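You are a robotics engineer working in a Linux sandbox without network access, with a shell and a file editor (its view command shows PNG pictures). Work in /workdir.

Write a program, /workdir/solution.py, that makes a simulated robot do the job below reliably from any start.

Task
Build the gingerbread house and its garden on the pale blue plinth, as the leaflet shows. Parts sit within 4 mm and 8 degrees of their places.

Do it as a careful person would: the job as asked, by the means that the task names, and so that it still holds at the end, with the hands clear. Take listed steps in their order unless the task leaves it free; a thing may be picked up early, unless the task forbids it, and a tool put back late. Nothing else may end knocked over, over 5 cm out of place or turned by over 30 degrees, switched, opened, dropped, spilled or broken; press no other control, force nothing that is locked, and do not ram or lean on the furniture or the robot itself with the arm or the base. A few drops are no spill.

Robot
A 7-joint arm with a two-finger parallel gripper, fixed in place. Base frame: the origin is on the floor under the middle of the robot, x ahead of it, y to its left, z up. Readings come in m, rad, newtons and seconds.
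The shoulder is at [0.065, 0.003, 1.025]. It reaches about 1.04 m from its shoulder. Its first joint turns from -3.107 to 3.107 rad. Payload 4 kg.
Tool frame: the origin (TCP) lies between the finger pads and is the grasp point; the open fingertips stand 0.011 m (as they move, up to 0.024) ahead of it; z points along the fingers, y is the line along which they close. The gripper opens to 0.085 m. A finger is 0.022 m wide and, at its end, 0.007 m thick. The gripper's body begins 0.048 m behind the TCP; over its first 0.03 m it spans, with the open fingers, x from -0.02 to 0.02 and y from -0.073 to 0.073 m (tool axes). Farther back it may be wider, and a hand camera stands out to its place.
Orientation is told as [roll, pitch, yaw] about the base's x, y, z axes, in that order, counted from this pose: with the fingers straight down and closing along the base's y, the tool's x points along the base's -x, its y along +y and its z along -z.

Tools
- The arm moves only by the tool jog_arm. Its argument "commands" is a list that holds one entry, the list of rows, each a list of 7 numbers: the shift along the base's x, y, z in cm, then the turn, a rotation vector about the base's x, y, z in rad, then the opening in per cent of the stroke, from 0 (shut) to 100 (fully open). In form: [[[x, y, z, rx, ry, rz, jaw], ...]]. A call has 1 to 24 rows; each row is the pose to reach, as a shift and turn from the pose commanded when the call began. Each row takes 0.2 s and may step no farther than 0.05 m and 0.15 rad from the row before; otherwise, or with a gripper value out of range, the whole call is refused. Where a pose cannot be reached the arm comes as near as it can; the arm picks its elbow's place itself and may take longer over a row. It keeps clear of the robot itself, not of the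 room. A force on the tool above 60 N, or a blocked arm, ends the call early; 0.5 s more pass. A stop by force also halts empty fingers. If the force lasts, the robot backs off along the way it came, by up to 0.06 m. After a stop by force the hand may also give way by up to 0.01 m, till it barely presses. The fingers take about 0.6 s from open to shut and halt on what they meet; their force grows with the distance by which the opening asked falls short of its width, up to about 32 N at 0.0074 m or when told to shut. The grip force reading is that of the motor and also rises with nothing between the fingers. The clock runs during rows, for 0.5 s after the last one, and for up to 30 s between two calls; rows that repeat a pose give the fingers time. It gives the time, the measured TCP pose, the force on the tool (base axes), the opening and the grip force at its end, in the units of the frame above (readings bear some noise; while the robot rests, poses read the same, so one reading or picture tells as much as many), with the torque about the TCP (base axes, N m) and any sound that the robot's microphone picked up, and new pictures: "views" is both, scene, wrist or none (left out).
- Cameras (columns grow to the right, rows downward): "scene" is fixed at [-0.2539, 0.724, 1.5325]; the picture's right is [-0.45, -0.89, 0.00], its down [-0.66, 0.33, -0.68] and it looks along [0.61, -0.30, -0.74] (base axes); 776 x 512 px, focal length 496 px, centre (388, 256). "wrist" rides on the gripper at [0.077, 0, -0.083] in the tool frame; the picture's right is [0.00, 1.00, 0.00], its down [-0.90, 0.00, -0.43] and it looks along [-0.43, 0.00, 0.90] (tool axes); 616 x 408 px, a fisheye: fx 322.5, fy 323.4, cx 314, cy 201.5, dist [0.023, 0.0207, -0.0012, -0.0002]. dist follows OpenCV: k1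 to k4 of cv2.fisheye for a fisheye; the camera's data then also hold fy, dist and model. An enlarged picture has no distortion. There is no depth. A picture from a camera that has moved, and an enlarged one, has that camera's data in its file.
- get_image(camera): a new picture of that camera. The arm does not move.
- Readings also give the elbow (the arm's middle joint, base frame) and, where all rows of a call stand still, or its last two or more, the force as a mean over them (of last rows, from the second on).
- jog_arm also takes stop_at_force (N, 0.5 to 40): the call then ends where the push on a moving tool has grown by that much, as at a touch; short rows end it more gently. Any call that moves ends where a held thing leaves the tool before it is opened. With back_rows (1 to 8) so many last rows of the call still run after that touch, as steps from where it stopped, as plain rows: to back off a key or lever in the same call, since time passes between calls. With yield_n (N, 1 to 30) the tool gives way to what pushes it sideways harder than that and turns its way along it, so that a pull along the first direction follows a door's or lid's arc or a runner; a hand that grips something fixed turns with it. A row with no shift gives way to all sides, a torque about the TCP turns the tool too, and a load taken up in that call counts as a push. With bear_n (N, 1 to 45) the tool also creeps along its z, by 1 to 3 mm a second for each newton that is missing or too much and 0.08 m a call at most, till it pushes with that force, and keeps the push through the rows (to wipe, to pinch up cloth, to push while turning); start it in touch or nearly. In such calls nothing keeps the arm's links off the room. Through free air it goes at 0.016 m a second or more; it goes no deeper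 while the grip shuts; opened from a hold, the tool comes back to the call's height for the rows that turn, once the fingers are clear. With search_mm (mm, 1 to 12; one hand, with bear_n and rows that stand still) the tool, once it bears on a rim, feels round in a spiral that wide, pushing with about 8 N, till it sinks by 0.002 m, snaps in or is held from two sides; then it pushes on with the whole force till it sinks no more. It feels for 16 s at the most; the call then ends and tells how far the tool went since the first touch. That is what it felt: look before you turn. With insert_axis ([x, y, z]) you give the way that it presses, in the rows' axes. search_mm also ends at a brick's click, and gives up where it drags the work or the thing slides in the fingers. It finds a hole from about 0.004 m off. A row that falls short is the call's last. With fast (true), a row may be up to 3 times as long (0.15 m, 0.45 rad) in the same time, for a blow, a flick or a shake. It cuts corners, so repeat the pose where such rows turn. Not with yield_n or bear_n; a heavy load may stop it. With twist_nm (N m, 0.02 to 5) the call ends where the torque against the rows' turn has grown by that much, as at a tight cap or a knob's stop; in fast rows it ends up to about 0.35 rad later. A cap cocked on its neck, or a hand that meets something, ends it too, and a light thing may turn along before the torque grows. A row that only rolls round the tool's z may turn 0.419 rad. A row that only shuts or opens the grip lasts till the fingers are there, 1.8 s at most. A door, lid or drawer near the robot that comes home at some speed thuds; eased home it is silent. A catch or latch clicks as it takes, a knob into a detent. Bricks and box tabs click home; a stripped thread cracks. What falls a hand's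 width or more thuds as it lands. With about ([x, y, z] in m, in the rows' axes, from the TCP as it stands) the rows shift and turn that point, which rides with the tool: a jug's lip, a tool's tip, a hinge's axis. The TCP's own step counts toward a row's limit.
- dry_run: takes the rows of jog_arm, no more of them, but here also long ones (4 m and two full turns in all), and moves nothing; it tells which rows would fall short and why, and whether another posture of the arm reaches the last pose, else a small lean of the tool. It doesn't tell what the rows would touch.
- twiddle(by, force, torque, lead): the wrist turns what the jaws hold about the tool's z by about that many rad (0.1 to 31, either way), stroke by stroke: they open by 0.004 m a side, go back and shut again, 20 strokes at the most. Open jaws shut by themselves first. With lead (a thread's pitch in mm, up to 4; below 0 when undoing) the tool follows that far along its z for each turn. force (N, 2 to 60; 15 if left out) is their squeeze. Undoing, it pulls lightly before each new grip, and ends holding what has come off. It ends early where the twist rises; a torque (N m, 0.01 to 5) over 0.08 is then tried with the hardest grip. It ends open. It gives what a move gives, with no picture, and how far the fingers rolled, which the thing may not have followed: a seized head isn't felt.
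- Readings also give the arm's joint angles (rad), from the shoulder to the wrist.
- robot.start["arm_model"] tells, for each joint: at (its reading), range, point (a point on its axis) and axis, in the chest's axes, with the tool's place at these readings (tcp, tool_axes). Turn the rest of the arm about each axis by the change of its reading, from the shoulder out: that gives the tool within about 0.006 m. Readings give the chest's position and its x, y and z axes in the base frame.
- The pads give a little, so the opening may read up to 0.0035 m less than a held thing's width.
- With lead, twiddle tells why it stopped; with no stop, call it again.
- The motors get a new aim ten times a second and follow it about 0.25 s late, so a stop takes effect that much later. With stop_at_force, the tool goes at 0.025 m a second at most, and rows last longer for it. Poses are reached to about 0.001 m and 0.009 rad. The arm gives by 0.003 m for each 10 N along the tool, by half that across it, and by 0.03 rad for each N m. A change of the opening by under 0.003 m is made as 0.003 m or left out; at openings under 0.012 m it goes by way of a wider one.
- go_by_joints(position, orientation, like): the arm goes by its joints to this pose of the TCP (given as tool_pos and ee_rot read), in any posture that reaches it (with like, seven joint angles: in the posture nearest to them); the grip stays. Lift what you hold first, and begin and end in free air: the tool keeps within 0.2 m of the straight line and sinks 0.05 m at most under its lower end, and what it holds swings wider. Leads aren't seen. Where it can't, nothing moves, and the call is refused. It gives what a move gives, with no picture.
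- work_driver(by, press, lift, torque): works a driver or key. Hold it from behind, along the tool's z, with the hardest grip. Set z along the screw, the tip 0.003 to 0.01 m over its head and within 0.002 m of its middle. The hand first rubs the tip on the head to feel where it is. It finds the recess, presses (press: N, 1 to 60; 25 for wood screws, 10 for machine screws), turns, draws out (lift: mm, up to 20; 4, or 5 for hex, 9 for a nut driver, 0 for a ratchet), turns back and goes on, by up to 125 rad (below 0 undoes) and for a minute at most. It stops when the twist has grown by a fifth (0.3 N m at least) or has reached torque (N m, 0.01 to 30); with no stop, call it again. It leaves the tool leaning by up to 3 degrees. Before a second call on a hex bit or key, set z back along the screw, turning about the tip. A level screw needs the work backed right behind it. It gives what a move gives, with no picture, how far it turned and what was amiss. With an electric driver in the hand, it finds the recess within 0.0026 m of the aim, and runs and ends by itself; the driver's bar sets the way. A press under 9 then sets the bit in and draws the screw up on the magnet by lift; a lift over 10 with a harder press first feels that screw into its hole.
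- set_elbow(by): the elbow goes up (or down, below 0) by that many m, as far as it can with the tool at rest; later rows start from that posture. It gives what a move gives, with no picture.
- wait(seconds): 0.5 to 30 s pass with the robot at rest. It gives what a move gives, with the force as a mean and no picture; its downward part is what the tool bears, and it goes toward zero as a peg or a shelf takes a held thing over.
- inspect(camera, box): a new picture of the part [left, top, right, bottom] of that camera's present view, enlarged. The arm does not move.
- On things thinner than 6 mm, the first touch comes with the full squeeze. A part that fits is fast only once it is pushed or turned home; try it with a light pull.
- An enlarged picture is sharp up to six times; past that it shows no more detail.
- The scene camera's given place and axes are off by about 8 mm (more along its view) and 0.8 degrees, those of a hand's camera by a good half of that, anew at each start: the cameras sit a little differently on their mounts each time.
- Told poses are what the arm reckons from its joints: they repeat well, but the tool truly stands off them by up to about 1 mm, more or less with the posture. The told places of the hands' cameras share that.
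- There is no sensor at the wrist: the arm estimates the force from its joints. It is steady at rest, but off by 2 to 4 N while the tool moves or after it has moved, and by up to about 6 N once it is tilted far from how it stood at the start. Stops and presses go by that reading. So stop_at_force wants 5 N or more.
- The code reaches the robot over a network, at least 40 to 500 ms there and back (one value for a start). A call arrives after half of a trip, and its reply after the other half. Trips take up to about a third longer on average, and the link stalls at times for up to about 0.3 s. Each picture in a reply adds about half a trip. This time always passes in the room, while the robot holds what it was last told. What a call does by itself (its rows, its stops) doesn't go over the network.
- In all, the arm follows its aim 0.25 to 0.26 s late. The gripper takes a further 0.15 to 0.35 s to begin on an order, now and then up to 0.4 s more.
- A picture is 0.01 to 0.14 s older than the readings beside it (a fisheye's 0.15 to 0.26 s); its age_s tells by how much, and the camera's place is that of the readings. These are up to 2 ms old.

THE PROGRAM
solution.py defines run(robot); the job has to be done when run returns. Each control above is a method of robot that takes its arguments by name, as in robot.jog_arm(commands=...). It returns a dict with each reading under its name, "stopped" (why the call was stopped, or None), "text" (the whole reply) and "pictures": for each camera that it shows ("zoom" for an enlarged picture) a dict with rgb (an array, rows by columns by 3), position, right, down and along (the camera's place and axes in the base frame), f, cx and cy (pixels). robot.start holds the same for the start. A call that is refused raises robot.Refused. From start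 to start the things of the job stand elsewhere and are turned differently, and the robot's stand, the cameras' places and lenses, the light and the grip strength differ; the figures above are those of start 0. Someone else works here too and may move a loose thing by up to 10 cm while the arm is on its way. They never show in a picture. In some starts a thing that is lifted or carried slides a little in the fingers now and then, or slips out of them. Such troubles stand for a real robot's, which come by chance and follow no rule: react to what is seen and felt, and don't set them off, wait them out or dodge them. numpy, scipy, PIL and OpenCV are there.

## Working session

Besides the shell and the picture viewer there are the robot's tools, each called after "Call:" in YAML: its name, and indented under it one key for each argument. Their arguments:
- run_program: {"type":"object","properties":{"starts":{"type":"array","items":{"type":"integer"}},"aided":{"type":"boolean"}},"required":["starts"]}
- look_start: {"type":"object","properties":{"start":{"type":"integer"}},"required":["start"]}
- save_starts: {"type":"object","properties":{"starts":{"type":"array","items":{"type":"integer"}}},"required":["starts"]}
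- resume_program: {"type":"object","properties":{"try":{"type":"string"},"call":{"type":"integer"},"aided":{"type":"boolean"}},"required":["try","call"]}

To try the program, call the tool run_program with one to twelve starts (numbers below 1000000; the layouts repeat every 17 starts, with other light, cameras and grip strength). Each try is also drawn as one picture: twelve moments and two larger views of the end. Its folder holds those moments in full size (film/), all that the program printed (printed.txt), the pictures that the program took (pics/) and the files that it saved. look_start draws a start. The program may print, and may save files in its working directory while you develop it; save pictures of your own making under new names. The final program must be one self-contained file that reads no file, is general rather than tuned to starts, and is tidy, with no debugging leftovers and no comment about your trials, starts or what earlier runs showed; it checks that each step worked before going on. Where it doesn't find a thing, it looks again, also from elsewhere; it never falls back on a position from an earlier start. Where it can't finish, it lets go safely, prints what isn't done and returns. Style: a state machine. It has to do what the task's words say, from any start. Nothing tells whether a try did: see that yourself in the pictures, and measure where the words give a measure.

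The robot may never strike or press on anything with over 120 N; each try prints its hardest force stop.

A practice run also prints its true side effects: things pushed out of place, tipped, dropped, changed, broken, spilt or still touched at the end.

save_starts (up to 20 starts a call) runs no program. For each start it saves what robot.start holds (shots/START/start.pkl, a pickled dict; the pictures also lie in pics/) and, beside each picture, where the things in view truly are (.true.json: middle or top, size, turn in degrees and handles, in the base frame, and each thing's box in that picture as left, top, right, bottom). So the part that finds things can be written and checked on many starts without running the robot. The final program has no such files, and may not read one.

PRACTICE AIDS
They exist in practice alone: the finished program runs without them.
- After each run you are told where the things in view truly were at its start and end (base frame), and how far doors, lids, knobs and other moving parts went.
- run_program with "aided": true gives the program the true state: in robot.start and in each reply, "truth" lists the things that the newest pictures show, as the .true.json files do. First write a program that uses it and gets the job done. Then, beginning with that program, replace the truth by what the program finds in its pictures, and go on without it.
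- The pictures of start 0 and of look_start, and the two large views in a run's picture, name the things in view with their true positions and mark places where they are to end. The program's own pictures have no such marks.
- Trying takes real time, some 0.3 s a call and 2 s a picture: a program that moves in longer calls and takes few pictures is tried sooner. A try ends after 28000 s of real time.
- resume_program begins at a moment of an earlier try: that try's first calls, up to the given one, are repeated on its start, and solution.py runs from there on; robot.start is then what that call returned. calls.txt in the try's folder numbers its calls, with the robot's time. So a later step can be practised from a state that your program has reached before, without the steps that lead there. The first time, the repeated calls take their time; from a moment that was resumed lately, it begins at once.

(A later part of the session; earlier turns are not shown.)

```bash
cd /workdir && cat src/c_vision.py && cat dev/mk.py dev/z_dev.py dev/lay.py dev/ed.py dev/lo.sh
```

```text
# ---------------------------------------------------------------------------------------------------- vision

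# Each colour's mean and deviation in redness, blueness and brightness, relative to the plinth's blue.
PALETTE = {
    "blue": ((0.0, 0.01, -0.1), (0.03, 0.06, 0.25)), "socket": ((-0.11, 0.2, -1.0), (0.06, 0.1, 0.3)),
    "wood": ((0.165, -0.44, -0.35), (0.025, 0.045, 0.3)),
    "ginger": ((0.35, -0.49, -1.08), (0.045, 0.11, 0.4)), "chocolate": ((0.29, -0.21, -1.4), (0.045, 0.07, 0.27)),
    "wafer": ((0.155, -0.63, -0.6), (0.03, 0.1, 0.4)), "icing": ((0.15, -0.22, -0.05), (0.04, 0.08, 0.3)),
    "fir": ((-0.63, -0.7, -0.9), (0.16, 0.2, 0.42)), "lime": ((-0.43, -0.96, -0.45), (0.09, 0.17, 0.33)),
    "crimson": ((0.88, 0.02, -1.6), (0.18, 0.22, 0.4)),
    "red": ((0.94, -0.15, -1.4), (0.12, 0.12, 0.5)), "yellow": ((0.01, -1.05, -0.25), (0.06, 0.18, 0.35)),
    "orange": ((0.33, -0.38, -0.55), (0.04, 0.11, 0.35)), "purple": ((0.33, 0.22, -0.7), (0.07, 0.17, 0.45)),
}
BACKGROUND = {"blue", "wood"}
TO_FEATURES = np.array([[1, 0, 0], [-1.23, -1.15, 1], [0.3, 1, 0]], np.float32)


def likeness(logs, colour, shade=0.0):
    """How sure it is, from 0 to 1, that balanced logarithms of red, green and blue show a colour of the palette.

    The thing may lie in a shadow that takes up to `shade` off its brightness.
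    """
    features = logs @ TO_FEATURES

    def density(name):
        mean, deviation = np.array(PALETTE[name], np.float32)
        off = features - mean
        off[..., 2] += np.clip(-off[..., 2], 0, shade)
        return np.exp(-0.5 * ((off / deviation) ** 2).sum(-1)) / deviation.prod()

    own = density(colour)
    return own / (own + sum(density(name) for name in BACKGROUND - {colour}) + 3)


class View:
    """A picture with its camera's pose (x right, y down, z along the view)."""

    def __init__(self, picture):
        self.rgb = np.asarray(picture["rgb"])
        axes = np.array([picture["right"], picture["down"], picture["along"]], float).T
        self.pose = frame(picture["position"], Rotation.from_matrix(axes).as_matrix())
        self.focal = np.array([picture["f"], picture.get("fy", picture["f"])], float)
        self.centre = np.array([picture["cx"], picture["cy"]], float) - 0.5
        self.fisheye = picture.get("dist") if picture.get("model") == "fisheye" else None
        self.size = np.array(self.rgb.shape[1::-1])
        self.white, self.shade, self.blockers = None, 0.0, []

    @property
    def eye(self):
        return self.pose[:3, 3]

    def logs(self):
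        return np.log(cv2.GaussianBlur(self.rgb.astype(np.float32), (0, 0), 0.7) + 8)

    def project(self, points):
        local = (np.asarray(points) - self.eye) @ self.pose[:3, :3]
        if self.fisheye is None:
            return self.centre + self.focal * local[..., :2] / np.maximum(local[..., 2:], 1e-3)
        radius = np.linalg.norm(local[..., :2], axis=-1, keepdims=True) + 1e-12
        angle = np.arctan2(radius, local[..., 2:])
        bent = angle * (1 + sum(k * angle ** (2 * i + 2) for i, k in enumerate(self.fisheye)))
        return self.centre + self.focal * local[..., :2] * bent / radius

    def inside(self, pixels, margin=2):
        return ((pixels >= margin) & (pixels <= self.size - 1 - margin)).all(-1)

    def sample(self, image, pixels):
        """Values of an image of this view at a two-dimensional array of pixels."""
        return cv2.remap(image, pixels.astype(np.float32), None, cv2.INTER_LINEAR, borderMode=cv2.BORDER_REPLICATE)

    def free_of(self, bodies):
        """An image that is 1 wherever none of the bodies, and no part of the robot, is in the picture."""
        image = np.ones(self.rgb.shape[:2], np.float32)
        for body in [*bodies, *self.blockers]:
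            for hull in body.shape.hulls:
                corners = placed(body.pose, hull.points[hull.vertices])
                corners = corners[(corners - self.eye) @ self.pose[:3, 2] > 0.02]
                if len(corners) > 2:
                    cv2.fillConvexPoly(image, cv2.convexHull(self.project(corners).astype(np.int32)), 0)
        return cv2.erode(image, np.ones((5, 5), np.uint8))

    def sees(self, points, bodies):
        seen = self.inside(self.project(points))
        for body in [*bodies, *self.blockers]:
            if seen.any():
                seen[seen] = ~body.hides(points[seen], self.eye)
        return seen

    def likeness(self, pixels, colour):
        return likeness(self.sample(self.logs, pixels) - self.white, colour, self.shade)

    def flattened(self, image, plane, xs, ys):
        """An image of this view redrawn on a grid in the x-y plane of a pose, and which cells lie in the picture."""
        grid = np.stack([*np.meshgrid(xs, ys), np.zeros((len(ys), len(xs)))], -1)
        pixels = self.project(placed(plane, grid))
        return self.sample(image, pixels), self.inside(pixels)


class Trace:
    """How strongly a picture shows an edge at each distance from where a body's edges are expected."""

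    def __init__(self, view, body, others, reach):
        points, tangents, first, second, outward, lengths, colours = body.shape.edges
        rays = unit(placed(inverse(body.pose), view.eye) - points)
        facing = np.c_[(first * rays).sum(1), (second * rays).sum(1)]
        bend = (first * second).sum(1)
        rim, mark = (facing[:, 0] > 0) != (facing[:, 1] > 0), bend > 0.9999
        keep = rim | (facing.min(1) > 0.25) & (mark | (bend < 0.85))
        keep[keep] = view.sees(placed(body.pose, points[keep]), [body, *others])
        across = np.cross(tangents, rays)
        lengths = lengths * np.linalg.norm(across, axis=1)
        across = unit(across) * np.sign((across * outward).sum(1))[:, None]
        inset = body.shape.rounding * np.where(rim[:, None], 1.414 * outward - across, 0.414 * outward)
        self.view, self.points = view, (points - inset * ~mark[:, None])[keep]
        self.weights = (lengths * np.where(rim, 1.0, np.where(mark, 0.7, 0.3)))[keep]
        if not keep.any():
            return
        world = placed(body.pose, self.points)
        self.pixels = view.project(world)
        along, aside = (view.project(placed(body.pose, self.points + 0.1 * MM * way[keep])) - self.pixels
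                        for way in (tangents, across))
        self.normals = unit(along)[:, ::-1] * [-1, 1]
        self.normals *= np.sign((self.normals * aside).sum(1))[:, None]
        self.scale = view.focal[0] / np.linalg.norm(world.mean(0) - view.eye)
        self.span = int(np.clip(reach * self.scale, 4, 90)) + 3
        lines = self.pixels[:, None] + self.normals[:, None] * np.arange(-self.span, self.span + 1)[:, None]
        taps = [lines + along[:, None] * k for k in (-6, 0, 6)]
        slope = gaussian_filter1d(sum(view.sample(view.logs, tap) for tap in taps) / 3, 0.9, axis=1, order=1)
        self.contrast = np.linalg.norm(slope, axis=2) * view.inside(lines)
        self.response = self.contrast ** 2 / (self.contrast ** 2 + 0.04 ** 2)
        bounding = np.where(rim | mark, colours[:len(keep)], "")[keep]
        for colour in set(bounding) & set(PALETTE) if view.white is not None else ():
            rows, gap = bounding == colour, max(2, round(0.5 * MM * self.scale))
            match = np.pad(view.likeness(lines[rows], colour), ((0, 0), (gap, gap)), "edge")
            self.response[rows] *= 0.25 + 0.75 * match[:, :-2 * gap] * (1 - 0.6 * match[:, 2 * gap:])

    def offsets(self, pose):
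        """How many pixels each edge sample lies outward of where it was traced, with the body at this pose."""
        return ((self.view.project(placed(pose, self.points)) - self.pixels) * self.normals).sum(1)

    def peaks(self, offsets):
        """Offset and strength of the edge that lies nearest to each of these offsets."""
        cells, rows = np.arange(1 - self.span, self.span), np.arange(len(offsets))
        before, here, after = self.contrast[:, :-2], self.contrast[:, 1:-1], self.contrast[:, 2:]
        slack = 1.0 + 0.3 * MM * self.scale
        merit = (self.response[:, 1:-1] * ((here >= before) & (here > after))
                 * np.exp(-0.5 * ((cells - offsets[:, None]) / slack) ** 2))
        best = merit.argmax(1)
        before, here, after = before[rows, best], here[rows, best], after[rows, best]
        return cells[best] + 0.5 * (after - before) / np.maximum(2 * here - before - after, 1e-6), merit[rows, best]


Fit = collections.namedtuple("Fit", "pose quality seen doubt")


def spread(x, y, z, roll, pitch, yaw):
    """Standard deviations of a pose, from millimetres and degrees."""
    return np.r_[np.array([x, y, z]) * MM, np.array([roll, pitch, yaw]) * DEG]


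def fit(body, views, prior, others=(), pivot=None):
    """Fits a body's edges to pictures.

    The body may have moved, along and about the axes of `pivot`, by the standard deviations `prior`.  The result
    holds the pose, the share of the edges that were found, their length and the standard deviations that remain.
    """
    pivot = body.pose if pivot is None else pivot
    local, rng = inverse(pivot) @ body.pose, np.random.default_rng(0)
    lever = np.linalg.norm(placed(local, body.shape.corners), axis=1).max()
    change, width = np.zeros(6), 1.0

    def pose_at(amounts):
        return pivot @ motion(amounts * prior) @ local

    for stage in range(3):
        reach = 3 * width * (prior[:3].max() + lever * prior[3:].max())
        traces = [Trace(view, Body(body.shape, pose_at(change)), others, reach) for view in views]
        traces = [trace for trace in traces if len(trace.points) > 3]
        if not traces:
            return Fit(body.pose, 0.0, 0.0, prior)
        rates = [np.column_stack([trace.offsets(pose_at(change + step)) for step in np.eye(6) * 0.01]) / 0.01
                 for trace in traces]
        if stage < 2:
            change = change + best_shift(traces, rates, change, width, rng)
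        width *= 0.3
    for _ in range(5):
        information, pull, found = np.eye(6), -change, 0.0
        for trace, rate in zip(traces, rates):
            offsets = trace.offsets(pose_at(change))
            peaks, strength = trace.peaks(offsets)
            weights = trace.weights / (10 * MM) * strength ** 2 / (0.4 ** 2 + (0.15 * MM * trace.scale) ** 2)
            information += rate.T @ (rate * weights[:, None])
            pull = pull + rate.T @ (weights * (peaks - offsets))
            found += trace.weights @ strength
        change = change + np.linalg.solve(information, pull)
    seen = sum(trace.weights.sum() for trace in traces)
    return Fit(pose_at(change), found / seen, seen, prior * np.sqrt(np.diag(np.linalg.inv(information))))


def best_shift(traces, rates, change, width, rng):
    """The further change of pose that lays the edges best on the traces, by sampling ever more narrowly."""
    total = sum(trace.weights.sum() for trace in traces)

    def ranked(trials, blur):
        scores = -0.5 * ((change + trials) ** 2).sum(1) / 100
        for trace, rate in zip(traces, rates):
            offsets = trials @ rate.T
            response = gaussian_filter1d(trace.response, max(0.7, blur * np.median(offsets.std(0))), axis=1)
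            response[:, [0, -1]] = 0
            cells = np.clip(np.rint(offsets).astype(int) + trace.span, 0, 2 * trace.span)
            scores += response[np.arange(len(rate)), cells] @ trace.weights / total
        return trials[np.argsort(-scores)]

    best, covariance = np.zeros(6), np.eye(6) * (1.4 * width) ** 2
    for count in (1500, 600, 400, 300, 300, 200, 200):
        elite = ranked(np.vstack([best, rng.multivariate_normal(best, covariance, count)]), 0.12)[:25]
        best, covariance = elite[0], 0.8 * np.cov(elite.T) + 0.12 * covariance
    lines = np.vstack([np.eye(6), np.linalg.svd(np.vstack(rates), full_matrices=False)[2]])
    for _ in range(2):
        best = ranked(best + np.vstack([lines * step for step in np.linspace(-4, 4, 65) * width]), 0)[0]
    return best


def agreement(body, views, others, shifts=np.zeros((1, 3))):
    """How well, from 0 to 1, a body's visible skin has the right colours in the pictures, for each of some shifts."""
    points, normals, colours = (column[::len(column) // 150 + 1] for column in body.shape.skin)
    points, normals = placed(body.pose, points), normals @ body.pose[:3, :3].T
    right, total = collections.defaultdict(float), collections.defaultdict(float)
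    for view in views:
        facing = (unit(view.eye - points) * normals).sum(1)
        seen = facing > 0.3
        seen[seen] = view.sees(points[seen], [body, *others])
        for colour in set(colours[seen]) & set(PALETTE):
            rows = seen & (colours == colour)
            right[colour] += view.likeness(view.project(points[rows] + shifts[:, None]), colour) @ facing[rows]
            total[colour] += facing[rows].sum()
    if not total:
        return np.zeros(len(shifts))
    return np.exp(sum(total[c] * np.log(right[c] / total[c] + 0.01) for c in total) / sum(total.values()))


def merit(shape, result, views, others):
    """How well a fit is borne out by both edges and colours."""
    return result.quality * agreement(Body(shape, result.pose), views, others)[0]


def fit_held(body, views, others, pads):
    """Fits a held part where it was or, if that is clearly better, where it has slid to between the pads."""
    def settled(pose):
        result = fit(Body(body.shape, pose), views, spread(1.5, 0.4, 1.5, 0.7, 2.5, 1.2), others, pads)
        return merit(body.shape, result, views, others), result

    score, best = settled(body.pose)
    score = 1.15 * score + 0.02
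    for angle in (0, 14, -14) if best.quality < 0.7 else ():
        start = Body(body.shape, pads @ at(pitch=angle) @ inverse(pads) @ body.pose)
        trial, result = settled(fit(start, views, spread(4, 0.4, 4, 0.7, 6, 1.5), others, pads).pose)
        if trial > score:
            score, best = trial, result
    return best


def find_plinth(view, shoulder, yaws):
    """The best fit of the plinth anywhere in a picture, starting from its pattern of pale blue and dark slots."""
    cell, half = 5 * MM, 42
    pattern = np.zeros((8 * half + 1,) * 2, np.float32)
    for outline, value in [(rectangle(0, 0, 210, 280), 1)] + [(mark[1], 0) for mark in PLINTH.marks]:
        cv2.fillConvexPoly(pattern, np.rint(outline * MM / cell * 4 + 4 * half).astype(np.int32), value)
    pattern = cv2.resize(pattern, (2 * half + 1,) * 2, interpolation=cv2.INTER_AREA)
    rim = cv2.dilate(pattern, np.ones((9, 9), np.uint8))
    colours = view.rgb.astype(np.float32)
    blueness = np.minimum(colours[..., 2] - 0.6 * colours[..., 0], colours[..., 0] - 20)
    steps, best = np.arange(-1.0, 1.0, cell), (-1.0, None)
    planes = [frame(shoulder - UP * depth) for depth in np.arange(0.16, 0.42, 0.03)]
    maps = [view.flattened(blueness, plane, steps, steps) for plane in planes]
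    for yaw in yaws:
        rotate = cv2.getRotationMatrix2D((half, half), -yaw, 1)
        template, mask = (cv2.warpAffine(image, rotate, pattern.shape) for image in (pattern, rim))
        template = mask * (template - (template * mask).sum() / mask.sum())
        for plane, (image, valid) in zip(planes, maps):
            scores = cv2.matchTemplate(image * valid, template, cv2.TM_CCORR) / np.abs(template).sum()
            _, score, _, (column, row) = cv2.minMaxLoc(scores)
            if score > best[0]:
                best = score, plane @ frame([steps[column + half], steps[row + half], 0], turn(UP * yaw * DEG))
    ray = unit(best[1][:3, 3] - view.eye)
    fits = [fit(Body(PLINTH, shifted(best[1], ray * depth)), [view], spread(6, 6, 12, 0.7, 0.7, 2))
            for depth in np.arange(-0.06, 0.2, 0.025)]
    return max(fits, key=lambda result: result.quality)


def calibrate(tools, views, plinths, mount):
    """The wrist camera's error on its mount and the plinth's pose that agree best with the plinth's fits."""
    points = box(105, 140, (0, 0)) * MM
    seen = [placed(inverse(view.pose) @ plinth, points) for view, plinth in zip(views, plinths)]
    level = frame(plinths[0][:3, 3], turn(UP * math.atan2(plinths[0][1, 0], plinths[0][0, 0])))
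    prior = np.r_[spread(5, 5, 7, 0.6, 0.6, 0.6), spread(50, 50, 50, 0.1, 0.1, 10)]

    def misses(amounts):
        error, change = (motion(six) for six in (amounts * prior).reshape(2, 6))
        gaps = [placed(tool @ mount @ error, corners) - placed(level @ change, points)
                for tool, corners in zip(tools, seen)]
        return np.r_[np.ravel(gaps) / (0.7 * MM), amounts]

    result = least_squares(misses, np.zeros(12), loss="soft_l1", f_scale=2.0)
    error, change = (motion(six) for six in (result.x * prior).reshape(2, 6))
    return error, level @ change, 0.7 * MM * np.sqrt(np.mean(result.fun[:-12] ** 2))
"""mk.py [stop=N] [resume=RUNDIR:K] [final]"""
import sys,glob,pickle
o=dict(a.split('=') if '=' in a else (a,1) for a in sys.argv[1:])
s=''.join(open(f).read() for f in sorted(glob.glob('/workdir/src/[a-y]_*.py')))
if 'final' not in o:
    s+=open('/workdir/dev/z_dev.py').read()
    if 'stop' in o: s+=f"STOP_AFTER={o['stop']}\n"
    if 'skip' in o: s+='SKIP=True\n'
    if 'resume' in o:
        d,k=o['resume'].split(':');d=glob.glob(f'/workdir/runs/{d}*')[0];L=pickle.load(open(d+'/log.pkl','rb'))
        S=[x for x in L['snaps'] if sum(q[1] for q in x['parts'])==int(k)][0] if not k.startswith('c') else [x for x in L['snaps'] if x['calls']==int(k[1:])][0]
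        S['start']=L['start'];s+=f"RESUME={pickle.dumps(S).hex()!r}\n";print(d,'call',S['calls'])
    if 'extra' in o: s+=open('/workdir/dev/'+o['extra']).read()
open('/workdir/solution.py','w').write(s);compile(s,'s','exec')


# ==== DEV
import pickle, time, sys, traceback
LOG = {'fits': [], 'views': [], 'snaps': [], 'truth': []}
_txt = open('log.txt', 'w')
np.set_printoptions(suppress=True, linewidth=200)
NAMES = {id(v): k for k, v in list(globals().items()) if isinstance(v, Shape)}
NAMES.update({id(v): f'FIXTURES[{k}]' for k, v in enumerate(FIXTURES)})
CUR = {'state': '', 'calls': 0, 'time': 0, 'pics': 0, 'b': None}
def say(*a): print(*a, file=_txt, flush=True)
class Spy:
    def __init__(self, robot): self._r = robot; self.start = robot.start; self.Refused = robot.Refused
    def __getattr__(self, name):
        def call(**k):
            CUR['calls'] += 1
            try: r = getattr(self._r, name)(**k)
            except self._r.Refused as e:
                say('   REFUSED', name, str(e)[:200]); raise
            CUR['time'] = r.get('time_s', CUR['time']); CUR['pics'] += len(r.get('pictures') or {})
            if r.get('stopped'): say('   STOPPED', name, r['stopped'], r['text'][:300].replace('\n', ' '))
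            if r.get('sound') or 'sound' in r.get('text', '').lower(): say('   SOUND', r.get('sound'), r['text'][-200:].replace('\n', ' '))
            if r.get('truth'): LOG['truth'].append((CUR['calls'], r['truth']))
            return r
        return call
_view0 = Cameras._view
def _view1(self, camera, picture):
    v = _view0(self, camera, picture); v.index = len(LOG['views'])
    LOG['views'].append(dict(n=CUR['pics'], call=CUR['calls'], camera=camera, pose=v.pose, focal=v.focal, centre=v.centre, fisheye=v.fisheye, white=v.white,
        tool=self.arm.pose, width=self.arm.width, elbow=self.arm.elbow, shoulder=self.arm.shoulder, state=CUR['state'], sum=int(v.rgb.sum())))
    return v
Cameras._view = _view1
_fit0 = fit
def fit(body, views, prior, others=(), pivot=None):
    r = _fit0(body, views, prior, others, pivot)
    who = sys._getframe(1).f_code.co_name
    if who == 'refit': who = sys._getframe(2).f_code.co_name
    if who not in ('find_plinth', '<listcomp>', 'resting_fit'):
        b = CUR['b']; d = motion_of(inverse(body.pose) @ r.pose)
        LOG['fits'].append(dict(who=who, state=CUR['state'], part=b.part and b.part.name, shape=NAMES[id(body.shape)], pose=body.pose, prior=prior, pivot=pivot, result=tuple(r),
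            views=[(v.index, v.pose, v.white, v.blockers[0].pose) for v in views], others=[(NAMES[id(o.shape)], o.pose) for o in others]))
        say(f"   fit{len(LOG['fits'])-1} {who} {NAMES[id(body.shape)]} q{r.quality:.2f} L{r.seen/MM:.0f} d{(d[:3]/MM).round(1)}{(d[3:]/DEG).round(1)} sd{(r.doubt[:3]/MM).round(1)}{(r.doubt[3:]/DEG).round(1)}")
    return r
_merit0 = Builder.merit
def _merit1(self, *a, **k):
    m = _merit0(self, *a, **k); say(f'   merit {m:.2f}'); return m
Builder.merit = _merit1
_follow0 = Arm.follow
def _follow1(self, poses, *a, **k):
    ok = _follow0(self, poses, *a, **k)
    if not ok: say('   SHORT', (motion_of(inverse(poses[-1]) @ self.pose)).round(3), self.joints.round(2), self.joints_for(self.pose).round(2))
    return ok
Arm.follow = _follow1
def _snap(b):
    return dict(calls=CUR['calls'], kit=b.kit, errors=dict(b.cameras.errors), whites=dict(b.cameras.whites), parts=[(p.pose, p.done) for p in b.bench.parts],
                opening=b.arm.opening, aim=b.arm.aim, arrivals=b.arm.arrivals)
def _wrap(name):
    f = getattr(Builder, name)
    @functools.wraps(f)
    def g(self, *a, **k):
        CUR['state'] = name; p = self.part
        if name == 'choose':
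            LOG['snaps'].append(_snap(self)); pickle.dump(LOG, open('log.pkl', 'wb'))
            q = next((q for q in self.bench.parts if not q.done), None)
            if SKIP and q and self.attempts[q.name] >= 2: q.done = True; print('SKIPPED', q.name); say('SKIPPED', q.name)
            if sum(q.done for q in self.bench.parts) >= STOP_AFTER: return self.finish
        s = ''
        if p is not None and p.pose is not None and self.plan is not None and name in ('align', 'insert', 'withdraw', 'release', 'check', 'choose'):
            d = motion_of(inverse(self.plan.place.goal) @ p.pose); s = f'off{(d[:3]/MM).round(1)}{(d[3:]/DEG).round(1)} done={p.done}'
        if name == 'grip' and self.plan:
            P = self.plan; K = inverse(self.kit) @ P.pick.tool; T = inverse(self.kit) @ P.place.goal @ P.grasp.pose
            s = f'plan {P.cost:.1f} g{P.grasp.cost:.1f} pk{P.pick.cost:.1f} z{K[:3,2].round(1)} x{K[:3,0].round(1)} -> z{T[:3,2].round(1)} x{T[:3,0].round(1)} r{len(P.place.route)} {P.final}'
        say(f"[{CUR['calls']} t{CUR['time']:.0f} c{time.process_time():.0f}] {name} {p.name if p and name in ('reach','examine','search','choose') else ''} w{self.arm.width:.1f} g{self.arm.squeeze:.1f} F{self.arm.force.round(0)} {s}")
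        return f(self, *a, **k)
    setattr(Builder, name, g)
STOP_AFTER = 99
SKIP = False
RESUME = None
def run(robot):
    for n in STATES:
        if hasattr(Builder, n): _wrap(n)
    if RESUME:
        S = pickle.loads(bytes.fromhex(RESUME)); now = robot.start; spy = Spy(robot); spy.start = S['start']; CUR['calls'] = S['calls']
        b = CUR['b'] = Builder(spy); b.arm._read({**now, 'stopped': None})
        b.kit = S['kit']; b.cameras.errors, b.cameras.whites = S['errors'], S['whites']; b.arm.opening, b.arm.aim, b.arm.arrivals = S['opening'], S['aim'], S['arrivals']
        b.bench = Bench(b.kit); b.planner = Planner(b.arm, b.cameras, b.bench)
        for p, (pose, done) in zip(b.bench.parts, S['parts']): p.pose, p.done = pose, done
        b.find_kit = b.choose
    else:
        b = CUR['b'] = Builder(Spy(robot))
    LOG['start'] = {k: v for k, v in b.robot.start.items() if k not in ('pictures', 'truth', 'text')}
    LOG['start']['pictures'] = {k: {**v, 'rgb': np.zeros(np.shape(v['rgb']), np.uint8)[:, :, :0]} for k, v in b.robot.start['pictures'].items()}
    try: b.run()
    except Exception: traceback.print_exc(); say(traceback.format_exc())
    finally:
        if b.bench: LOG['snaps'].append(_snap(b))
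        pickle.dump(LOG, open('log.pkl', 'wb'))
STATES = 'find_kit calibrate survey choose search examine reach grip carry approach align insert withdraw release check let_go lost recover review finish set_down seat nudge stand_up'.split()
from ld import *
import _all,time
RUNS={0:'019_start17',1:'019_start18',2:'017_start19',3:'017_start20',4:'017_start21',5:'019_start22',6:'017_start23',7:'019_start24',8:'017_start25',9:'018_start26',10:'019_start27',11:'019_start28',12:'017_start12',13:'018_start30',14:'018_start31',15:'019_start32',16:'019_start33'}
def world(k):
    L=pickle.load(open(f'/workdir/runs/{RUNS[k]}/log.pkl','rb'));S=L['snaps'][0]
    b=Bench(S['kit'])
    for p,(pose,_) in zip(b.parts,S['parts']): p.pose=pose
    class R: start=L['start']
    a=Arm(R);c=Cameras(R,a);return b,a,Planner(a,c,b)
def line(b,p,P):
    kit=b.kit;T=inverse(kit)@P.place.goal@P.grasp.pose;K=inverse(kit)@P.pick.tool;G=inverse(kit)@P.place.goal
    return f"{p.name[:16]:16} {P.cost:.1f} g{P.grasp.cost:.1f} pk{P.pick.cost:.1f} pl{P.place.cost:.1f} z{K[:3,2].round(1)} x{K[:3,0].round(1)} -> z{T[:3,2].round(1)} x{T[:3,0].round(1)} r{len(P.place.route)} {'' if P.final else (G[:3,3]/MM).round()}".replace('  ',' ').replace('  ',' ').replace('-0. ','0 ').replace('0. ','0 ')
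def test(b,pl,limit,only=None):
    for p in b.parts:
      if only and only not in p.name: p.pose=b.kit@p.goal;continue
      if p.pose is None: print(p.name,'UNSEEN');p.pose=b.kit@p.goal;continue
      multi=False
      for n in range(5):
        t=time.time();P=pl.plan(p);t=time.time()-t
        if P is None: K=inverse(b.kit)@p.pose;print('  ',p.name,'NONE',(placed(K,p.shape.middle)/MM).round(),K[2,:3].round(1),f'{t:.0f}s');break
        multi|=not P.final
        if P.cost>limit or multi or t>8: print('  ',line(b,p,P),f'{t:.0f}s')
        p.pose=P.place.goal
        if P.final: break
      p.pose=b.kit@p.goal
if __name__=='__main__':
  o=dict(a.split('=') for a in sys.argv[1:] if '=' in a)
  for k in [int(a) for a in sys.argv[1:] if '=' not in a] or range(17):
    b,a,pl=world(k);print(k,'shoulder',(placed(inverse(b.kit),a.shoulder)/MM).round(),flush=True)
    test(b,pl,float(o.get('c',7)),o.get('p'))
def sub(f,a,b,n=1):
    f=f if '/' in f else '/workdir/src/'+[x for x in __import__('os').listdir('/workdir/src') if x.startswith(f+'_')][0]
    s=open(f).read(); assert a in s,(f,a); open(f,'w').write(s.replace(a,b) if n==0 else s.replace(a,b,n))
#!/bin/bash
# lo.sh RUN FROM_CALL TO_CALL : compact log
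awk -v a=${2:-0} -v b=${3:-99999} '/^\[/{c=substr($1,2)+0} c>=a&&c<=b' /workdir/runs/$1*/log.txt | grep -v "sight_held PLINTH" | sed -e 's/ sd\[.*//' -e 's/  */ /g' -e 's/\[ /[/g' -e 's/ c[0-9]*\]/]/' | awk '/^ merit/{printf " m%s",$2;next}{printf "\n%s",$0}END{print ""}' | cut -c1-${4:-170}
```

View /workdir/start0/pics/000_scene.png

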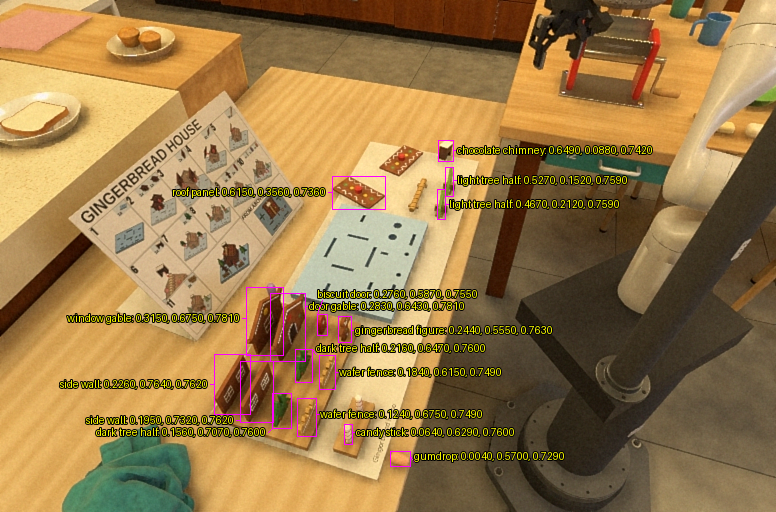

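```bash
cd /workdir && cp -r src src_bak1 && ls runs | tr '\n' ' '; echo; cat dev/x_grip.py | head -40; for f in runs/*/printed.txt; do if grep -q -i "candy" $f && grep -q -E "ask|short" $f; then echo $f; grep -i -E "candy" $f | head -12 | cut -c1-220; fi; done | head -50; cat dev/ld.py | head -40
```

```text
002_start12 003_start12 004_start12 005_start12 006_start12 007_start12 008_start12 009_start12 010_start12 011_start12 012_start0 012_start1 013_start19 013_start20 013_start21 013_start22 013_start23 013_start24 013_start25 013_start27 014_start12 015_start0 015_start12 015_start19 016_start0 016_start19 016_start21 017_start12 017_start19 017_start20 017_start21 017_start23 017_start25 018_start26 018_start28 018_start30 018_start31 019_start17 019_start18 019_start22 019_start24 019_start27 019_start28 019_start32 019_start33 
_parts0=parts_in_order
def parts_in_order():
    P=_parts0()
    for p in P: p.done = p.name not in ('purple gumdrop','right candy stick','left roof panel','chimney')
    return P
def _g(self):
    a=self.arm; w=self.plan.grasp.width; say('SWEEP',self.part.name,w)
    for d in (0.3,0.5,0.7,0.9,1.1,1.3,1.5,1.7,2.0):
        s=f'SWEEP {d}:'
        for k in range(3):
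            a.grip(w-d); s+=f' {a.width:.1f}/{a.squeeze:.1f}'
            a.grip(w+6+k*.37)
        say(s)
    a.grip(w+12); a.move(shifted(a.aim,60*MM*UP)); self.part.done=True
    return self.choose
Builder.grip=_g
def _pl(self,part):
    def work_out(grasp, least):
        pick=self.pick(part,grasp,100-least)
        return pick and Plan(least+pick.cost,grasp,pick,Place(0,part.pose,[],None,0),(),False)
    return cheapest([(g.cost,functools.partial(work_out,g)) for g in part.kind.grasps])
Planner.plan=_pl
runs/018_start28/printed.txt
not done: left roof panel, chimney, purple gumdrop, right candy stick
import glob,json,sys,os,pickle
_src=''.join(open(f).read() for f in sorted(glob.glob('/workdir/src/[a-y]_*.py')))
open('/workdir/dev/_all.py','w').write(_src)
from _all import *
def pic(f):
    c=json.load(open(f.replace('.png','.json')));c['rgb']=cv2.imread(f)[:,:,::-1].copy();return c
def save(f,ims,cols=3,scale=1):
    if scale!=1: ims=[cv2.resize(i,None,fx=scale,fy=scale,interpolation=cv2.INTER_AREA if scale<1 else cv2.INTER_CUBIC) for i in ims]
    W=max(i.shape[1] for i in ims);H=max(i.shape[0] for i in ims);M=np.zeros((H*((len(ims)+cols-1)//cols),W*min(cols,len(ims)),3),np.uint8)
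    for k,i in enumerate(ims): M[(k//cols)*H:(k//cols)*H+i.shape[0],(k%cols)*W:(k%cols)*W+i.shape[1]]=i
    cv2.imwrite('/workdir/pics/'+f,M[:,:,::-1])
def draw(view,bodies,im=None,col=(0,255,255),others=(),s=1):
    if im is None: im=view.rgb.copy() if s==1 else cv2.resize(view.rgb,None,fx=s,fy=s,interpolation=cv2.INTER_CUBIC)
    for b in bodies:
        P,T,n1,n2,out,L,c=b.shape.edges;R=b.pose[:3,:3];P=placed(b.pose,P);e=view.eye-P
        f1=((n1@R.T)*e).sum(1)>0;f2=((n2@R.T)*e).sum(1)>0;d=(n1*n2).sum(1)
        k=(f1!=f2)|(f1&f2&((d<.85)|(d>.9999)));k&=view.sees(P,[*bodies,*others])
        for p,t,l in zip(P[k],T[k]@R.T,L[k]):
            u=((view.project([p-t*l*.3,p+t*l*.3])+.5)*s-.5)*16
            cv2.line(im,tuple(u[0].astype(int)),tuple(u[1].astype(int)),col,1,cv2.LINE_AA,4)
    return im
np.set_printoptions(suppress=True,linewidth=200)
```

```bash
cd /workdir && grep SWEEP runs/018_start28/log.txt; grep -h -c "search" runs/01[5-9]*/log.txt | tr '\n' ' '; grep -h STOPPED runs/01[3-9]*/log.txt | cut -c1-150 | sort | uniq -c | sort -rn | head -20
```

```text
1 4 5 0 0 0 4 11 0 3 2 0 3 0 0 3 0 0 0 0 0 0 0 0       2    STOPPED jog_arm stopped in row 10: the force on the tool changed by as much as was asked; the commanded pose now lies on the row's line, as far alo
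      1    STOPPED jog_arm stopped in row 9: the force on the tool changed by as much as was asked; the commanded pose now lies on the row's line, as far alon
      1    STOPPED jog_arm stopped in row 8: the held thing left the tool; the commanded pose is now the measured one time_s: 515.5 tool_pos: [0.6525, 0.0834,
      1    STOPPED jog_arm stopped in row 7: the held thing left the tool; the commanded pose is now the measured one time_s: 331.2 tool_pos: [0.571, 0.3216, 
      1    STOPPED jog_arm stopped in row 6: the held thing left the tool; the commanded pose is now the measured one time_s: 489.6 tool_pos: [0.5017, -0.2645
      1    STOPPED jog_arm stopped in row 4: the held thing left the tool; the commanded pose is now the measured one time_s: 972.1 tool_pos: [0.39, 0.4515, 0
      1    STOPPED jog_arm stopped in row 4: the held thing left the tool; the commanded pose is now the measured one time_s: 970.0 tool_pos: [0.39, 0.4518, 0
      1    STOPPED jog_arm stopped in row 4: the held thing left the tool; the commanded pose is now the measured one time_s: 1073.3 tool_pos: [0.3903, 0.45, 
      1    STOPPED jog_arm stopped in row 4: the held thing left the tool; the commanded pose is now the measured one time_s: 1025.2 tool_pos: [0.4334, 0.4379
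      1    STOPPED jog_arm stopped in row 3: the held thing left the tool; the commanded pose is now the measured one time_s: 968.4 tool_pos: [0.3899, 0.4515,
      1    STOPPED jog_arm stopped in row 3: the held thing left the tool; the commanded pose is now the measured one time_s: 528.2 tool_pos: [0.39, 0.3196, 0
      1    STOPPED jog_arm stopped in row 3: the held thing left the tool; the commanded pose is now the measured one time_s: 521.1 tool_pos: [0.1004, 0.4519,
      1    STOPPED jog_arm stopped in row 3: the held thing left the tool; the commanded pose is now the measured one time_s: 266.8 tool_pos: [0.7489, 0.1432,
      1    STOPPED jog_arm stopped in row 3: the held thing left the tool; the commanded pose is now the measured one time_s: 1568.8 tool_pos: [0.4279, 0.3093
      1    STOPPED jog_arm stopped in row 3: the held thing left the tool; the commanded pose is now the measured one time_s: 1069.6 tool_pos: [0.3907, 0.45, 
      1    STOPPED jog_arm stopped in row 1: the held thing left the tool; the commanded pose is now the measured one time_s: 569.6 tool_pos: [0.3654, 0.5224,
```

```bash
cd /workdir && grep -l SWEEP runs/*/log.txt; for f in $(grep -l SWEEP runs/*/log.txt); do grep SWEEP $f; done | cut -c1-120 | head -60
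```

```text
runs/018_start26/log.txt
runs/018_start30/log.txt
runs/018_start31/log.txt
SWEEP left roof panel 18
SWEEP 0.3: 18.0/0.0 18.0/0.1 18.0/0.0
SWEEP 0.5: 18.0/3.0 18.0/0.5 18.0/0.6
SWEEP 0.7: 18.0/2.6 18.0/0.9 18.0/0.1
SWEEP 0.9: 18.0/3.2 18.0/4.0 18.0/1.6
SWEEP 1.1: 18.0/3.3 18.0/4.1 18.0/4.4
SWEEP 1.3: 18.0/4.4 18.0/4.2 18.0/4.4
SWEEP 1.5: 18.0/7.8 18.0/4.5 18.0/4.4
SWEEP 1.7: 18.0/5.8 18.0/5.8 18.0/5.7
SWEEP 2.0: 18.0/11.3 18.0/11.5 18.0/10.8
SWEEP chimney 22
SWEEP 0.3: 22.7/1.6 22.7/3.2 22.7/4.2
SWEEP 0.5: 22.7/4.3 22.7/4.3 22.7/4.2
SWEEP 0.7: 22.7/4.2 22.7/4.8 22.7/4.1
SWEEP right candy stick 10
SWEEP 0.3: 10.0/0.2 10.0/0.0 10.0/0.0
SWEEP 0.5: 10.0/0.1 10.0/0.1 10.0/0.2
SWEEP 0.7: 10.0/4.9 10.0/2.5 10.0/1.2
SWEEP 0.9: 10.0/0.7 10.0/0.2 10.0/0.5
SWEEP 1.1: 10.0/6.1 10.0/3.2 10.0/1.7
SWEEP right candy stick 10
SWEEP 0.3: 9.5/1.5 9.5/1.4 9.5/0.5
SWEEP 0.5: 9.5/1.6 9.5/1.5 10.0/1.6
SWEEP 0.7: 10.0/1.7 8.8/1.7 10.0/1.2
SWEEP 0.9: 10.5/1.2 8.8/1.2 10.0/1.0
SWEEP 1.1: 8.8/1.6 10.0/1.2 8.5/1.2
SWEEP 1.3: 8.8/0.9 8.5/0.5 9.2/0.9
SWEEP 1.5: 8.5/1.1 9.2/1.4 9.2/0.9
SWEEP 1.7: 8.8/1.4 8.0/1.7 8.0/1.3
SWEEP 2.0: 8.5/1.2 7.5/0.9 7.5/1.9
SWEEP left roof panel 18
SWEEP 0.3: 17.9/0.1 17.9/0.1 17.9/0.1
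SWEEP 0.5: 17.9/0.1 17.9/0.0 17.9/0.0
SWEEP 0.7: 17.9/2.3 17.9/0.4 17.9/2.2
SWEEP 0.9: 17.9/2.9 17.9/2.2 17.9/2.9
SWEEP 1.1: 17.9/3.1 17.9/2.7 17.9/3.1
SWEEP 1.3: 17.9/3.1 17.9/2.6 17.9/3.4
SWEEP 1.5: 17.9/3.6 17.9/3.2 17.9/2.6
SWEEP 1.7: 17.9/4.1 17.9/3.0 17.9/3.9
SWEEP 2.0: 17.9/5.3 17.9/6.8 17.9/6.6
SWEEP chimney 22
SWEEP 0.3: 22.4/2.8 22.4/3.4 22.4/2.9
SWEEP 0.5: 22.4/2.8 22.4/2.5 22.4/3.0
SWEEP 0.7: 22.7/3.0 22.7/2.9 22.4/3.1
SWEEP 0.9: 22.4/3.6 22.4/2.5 22.4/3.3
SWEEP 1.1: 22.4/4.4 22.7/4.1 22.4/3.9
SWEEP 1.3: 22.7/6.1 22.4/5.8 22.4/6.5
SWEEP 1.5: 22.4/6.1 22.4/6.3 22.4/6.1
SWEEP 1.7: 22.4/5.9 22.4/6.1 22.4/6.1
SWEEP 2.0: 22.4/6.1 22.4/6.1 22.4/6.4
SWEEP purple gumdrop 18
SWEEP 0.3: 17.9/0.0 17.9/0.1 17.9/0.0
SWEEP 0.5: 17.6/1.5 17.9/0.8 17.9/0.1
SWEEP 0.7: 17.6/1.5 17.9/1.0 17.9/0.5
SWEEP 0.9: 17.6/1.3 17.6/0.7 17.6/1.6
SWEEP 1.1: 17.6/1.4 17.6/2.0 17.6/0.7
SWEEP 1.3: 17.6/2.4 17.6/2.8 17.6/3.6
SWEEP 1.5: 17.6/3.4 17.6/2.7 17.6/3.3
SWEEP 1.7: 17.6/3.0 17.6/3.3 17.6/2.8
SWEEP 2.0: 17.3/5.3 17.3/4.0 17.6/2.7
```

```bash
cd /workdir && grep SWEEP runs/018_start31/log.txt | cut -c1-120 | tail -32; grep -h -A1 "grip.*plan" runs/01[5-9]*/log.txt | grep -E "carry" | awk '{print $5,$6}' | sort | tr '\n' ';' | cut -c1-2500
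```

```text
SWEEP 2.0: 18.0/8.0 18.0/8.3 18.0/7.6
SWEEP chimney 36
SWEEP 0.3: 36.8/0.4 36.4/3.2 36.4/3.0
SWEEP 0.5: 36.4/3.5 36.4/3.7 36.4/2.7
SWEEP 0.7: 36.4/3.2 36.4/2.9 36.4/2.8
SWEEP 0.9: 36.0/31.0 36.4/4.6 36.4/3.4
SWEEP 1.1: 36.4/4.2 36.4/3.5 36.4/4.0
SWEEP 1.3: 36.4/8.1 36.4/6.1 36.4/6.3
SWEEP 1.5: 36.4/7.9 36.4/8.2 36.4/7.9
SWEEP 1.7: 36.4/8.2 36.4/8.1 36.4/8.0
SWEEP 2.0: 36.4/8.6 36.4/8.7 36.4/8.8
SWEEP purple gumdrop 18
SWEEP 0.3: 18.0/0.8 18.0/0.0 18.0/0.1
SWEEP 0.5: 18.0/0.1 18.0/0.1 18.0/0.0
SWEEP 0.7: 17.6/1.6 17.6/0.9 18.0/0.8
SWEEP 0.9: 17.6/2.2 17.6/1.0 17.6/2.3
SWEEP 1.1: 17.6/1.2 17.6/2.1 17.6/0.9
SWEEP 1.3: 17.6/2.0 17.6/3.7 17.6/2.8
SWEEP 1.5: 17.6/3.1 17.6/3.3 17.6/3.4
SWEEP 1.7: 17.6/2.6 17.6/3.3 17.6/3.1
SWEEP right candy stick 10
SWEEP 0.3: 10.0/1.7 10.0/0.3 10.0/0.5
SWEEP 0.5: 10.0/0.1 10.0/0.2 10.0/0.0
SWEEP 0.7: 10.0/0.0 10.0/0.0 10.0/0.0
SWEEP 0.9: 10.0/0.1 10.0/0.1 10.0/0.1
SWEEP 1.1: 10.0/4.9 10.0/2.6 10.0/1.5
SWEEP right candy stick 10
SWEEP 0.3: 10.0/1.7 10.0/0.6 10.0/0.4
SWEEP 0.5: 10.0/0.6 10.0/0.3 10.0/0.7
SWEEP 0.7: 10.0/0.5 10.0/0.1 10.0/0.4
SWEEP 0.9: 10.0/0.3 10.0/0.1 10.0/0.4
SWEEP 1.1: 10.0/0.8 10.0/4.7 10.0/2.2
w10.0 g12.0;w10.0 g13.0;w10.0 g2.9;w10.0 g29.6;w10.0 g3.6;w10.0 g3.8;w10.1 g36.0;w10.1 g4.4;w11.5 g3.9;w11.5 g4.1;w11.9 g3.6;w11.9 g3.7;w12.0 g2.9;w12.0 g3.1;w12.1 g3.0;w17.5 g2.7;w17.5 g3.0;w17.5 g3.6;w17.7 g2.6;w17.7 g2.7;w17.7 g2.9;w17.7 g3.6;w17.7 g3.6;w17.7 g3.8;w17.9 g3.4;w17.9 g3.6;w17.9 g3.9;w17.9 g4.1;w17.9 g4.3;w17.9 g4.7;w17.9 g5.0;w17.9 g6.1;w17.9 g6.5;w17.9 g7.6;w17.9 g9.4;w17.9 g9.6;w18.0 g3.7;w18.0 g4.1;w18.0 g4.8;w18.0 g4.9;w18.0 g4.9;w18.0 g6.3;w18.0 g7.6;w22.7 g3.0;w22.8 g4.0;w22.8 g5.3;w36.4 g4.3;w36.4 g5.2;w36.4 g5.3;w36.7 g6.4;w6.7 g2.5;w6.7 g2.9;w6.7 g3.0;w6.7 g3.0;w6.7 g3.8;w6.7 g3.8;w6.7 g3.9;w6.7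 g4.1;w6.7 g4.1;w6.7 g4.5;w6.7 g4.6;w6.7 g4.7;w6.7 g4.8;w6.7 g4.9;w6.7 g5.0;w6.7 g5.2;w6.7 g5.4;w6.8 g0.6;w6.8 g0.6;w6.8 g2.0;w6.8 g2.0;w6.8 g2.1;w6.8 g2.2;w6.8 g2.2;w6.8 g2.3;w6.8 g2.3;w6.8 g2.3;w6.8 g2.4;w6.8 g2.4;w6.8 g2.4;w6.8 g2.5;w6.8 g2.5;w6.8 g2.5;w6.8 g2.6;w6.8 g2.6;w6.8 g2.7;w6.8 g2.7;w6.8 g2.8;w6.8 g2.9;w6.8 g2.9;w6.8 g2.9;w6.8 g3.0;w6.8 g3.1;w6.8 g3.1;w6.8 g3.2;w6.8 g3.2;w6.8 g3.2;w6.8 g3.4;w6.8 g3.4;w6.8 g3.4;w6.8 g3.5;w6.8 g3.5;w6.8 g3.6;w6.8 g3.6;w6.8 g3.7;w6.8 g3.8;w6.8 g3.9;w6.8 g3.9;w6.8 g4.0;w6.8 g4.0;w6.8 g4.0;w6.8 g4.0;w6.8 g4.2;w6.9 g2.8;w6.9 g2.9;w6.9 g3.0;w6.9 g3.2;w6.9 g3.3;w6.9 g3.5;w6.9 g3.5;w6.9 g3.6;w6.9 g3.8;w6.9 g4.3;w7.1 g2.0;w7.1 g2.9;w7.1 g3.3;w7.2 g2.5;w7.2 g2.7;w7.3 g3.4;w7.3 g3.8;w7.3 g3.9;w9.9 g16.4;w9.9 g27.3;w9.9 g28.0;w9.9 g3.5;
```

```bash
cd /workdir && ls runs/018_start30; grep -n -B3 -A14 "SWEEP right candy" runs/018_start30/log.txt | cut -c1-200 | grep -v "SWEEP [01]\.[0-9]:" | head -60; cat runs/018_start30/printed.txt; tail -5 runs/018_start30/calls.txt
```

```text
calls.txt
film
film.png
log.pkl
log.txt
pics
printed.txt
solution.py
79-   fit21 sight_part CANDY q0.44 L77 d[ 0.2 -0.3  0.1][ 0.2  0.1 -0. ] sd[0.2 0.6 0.4][0.9 0.4 2. ]
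80-   merit 0.35
81-[268 t454 c51] grip  w23.0 g0.1 F[ 2. -1.  1.] plan 0.0 g0.0 pk0.0 z[ 0. -0. -1.] x[0.9 0.5 0. ] -> z[ 0.  0. -1.] x[ 0.  1. -0.] r0 False
82:SWEEP right candy stick 10
91-SWEEP 2.0: 9.9/6.8 9.9/16.5 9.9/4.9
92-[324 t543 c51] choose right candy stick w22.4 g0.1 F[ 2.  0. -2.] off[ 0.3 -0.2  0.1][ 0.2  0.3 -0. ] done=True
93-[324 t543 c51] review  w22.4 g0.1 F[ 2.  0. -2.] 
94-[324 t543 c51] finish  w22.4 g0.1 F[ 2.  0. -2.] 
the house and its garden are built
322 539.7 s jog_arm
323 541.3 s jog_arm
324 542.9 s jog_arm
325 545.5 s jog_arm
326 549.7 s jog_arm
```

```bash
cd /workdir && grep -n -A40 "SWEEP right candy" runs/018_start26/log.txt | cut -c1-230 | grep -v "SWEEP [01]\.[0-9]:" | head -40; grep "SWEEP [12]" runs/018_start30/log.txt | tail -5
```

```text
85:SWEEP right candy stick 10
91-   STOPPED jog_arm stopped in row 3: the held thing left the tool; the commanded pose is now the measured one time_s: 521.1 tool_pos: [0.1004, 0.4519, 0.7909] ee_rot: [0.0, 0.014, -1.578] contact_force: [2.0, 1.0, -0.7] mean fo
92-[301 t521 c74] recover  w18.5 g0.1 F[ 2.  1. -1.] 
93-[303 t524 c74] choose right candy stick w10.0 g3.5 F[ 2.  2. -3.] off[ 1.9 -2.1  0.2][0.7 0.7 0. ] done=False
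94-[303 t524 c74] examine right candy stick w10.0 g3.5 F[ 2.  2. -3.] 
95-   fit25 examine CANDY q0.08 L131 d[-1.4  0.1 -0.2][-0.1 -0.5  0. ] sd[0.7 0.7 1.2][1.6 1.6 5. ]
96-   merit 0.02
97-[311 t534 c74] search right candy stick w10.0 g3.0 F[ 2. -1. -2.] 
98-[325 t555 c76] examine right candy stick w10.0 g3.3 F[3. 1. 1.] 
99-   fit26 examine CANDY q0.31 L266 d[ 0.3 -0.1 -0.7][-0.   2.8 -3.1] sd[0.3 0.2 0.6][2.6 2.6 0.4]
100-   merit 0.30
101-[334 t571 c77] reach right candy stick w10.0 g3.4 F[ 1.  1. -0.] 
102-   fit27 sight_part CANDY q0.33 L94 d[-0.1  0.   0.1][-0.2  0.1 -0. ] sd[0.6 0.5 0.4][0.9 1.  0.4]
103-   merit 0.33
104-   fit28 sight_part CANDY q0.28 L66 d[0.  0.8 0.4][1.2 0.3 0. ] sd[0.8 0.7 0.3][0.9 0.9 0.5]
105-   merit 0.23
106-[341 t581 c77] grip  w16.8 g0.1 F[1. 0. 0.] plan 7.5 g2.6 pk5.0 z[ 0.2 -0.7 -0.7] x[ 0.2  0.8 -0.6] -> z[-0.  -0.7 -0.8] x[-0.   0.8 -0.7] r0 False
107:SWEEP right candy stick 10
116-SWEEP 2.0: 8.5/1.2 7.5/0.9 7.5/1.9
117-[397 t667 c77] choose right candy stick w22.5 g0.1 F[-1.  2. -2.] off[-0.1  0.9  0.5][ 1.   0.4 -0. ] done=True
118-[397 t667 c77] review  w22.5 g0.1 F[-1.  2. -2.] 
119-[397 t667 c77] finish  w22.5 g0.1 F[-1.  2. -2.] 
SWEEP 1.1: 9.9/0.1 9.9/0.0 9.9/0.1
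SWEEP 1.3: 9.9/5.6 9.9/15.6 9.9/30.7
SWEEP 1.5: 9.9/30.7 9.9/31.1 9.9/30.9
SWEEP 1.7: 9.9/5.7 9.9/17.6 9.9/5.2
SWEEP 2.0: 9.9/6.8 9.9/16.5 9.9/4.9
```

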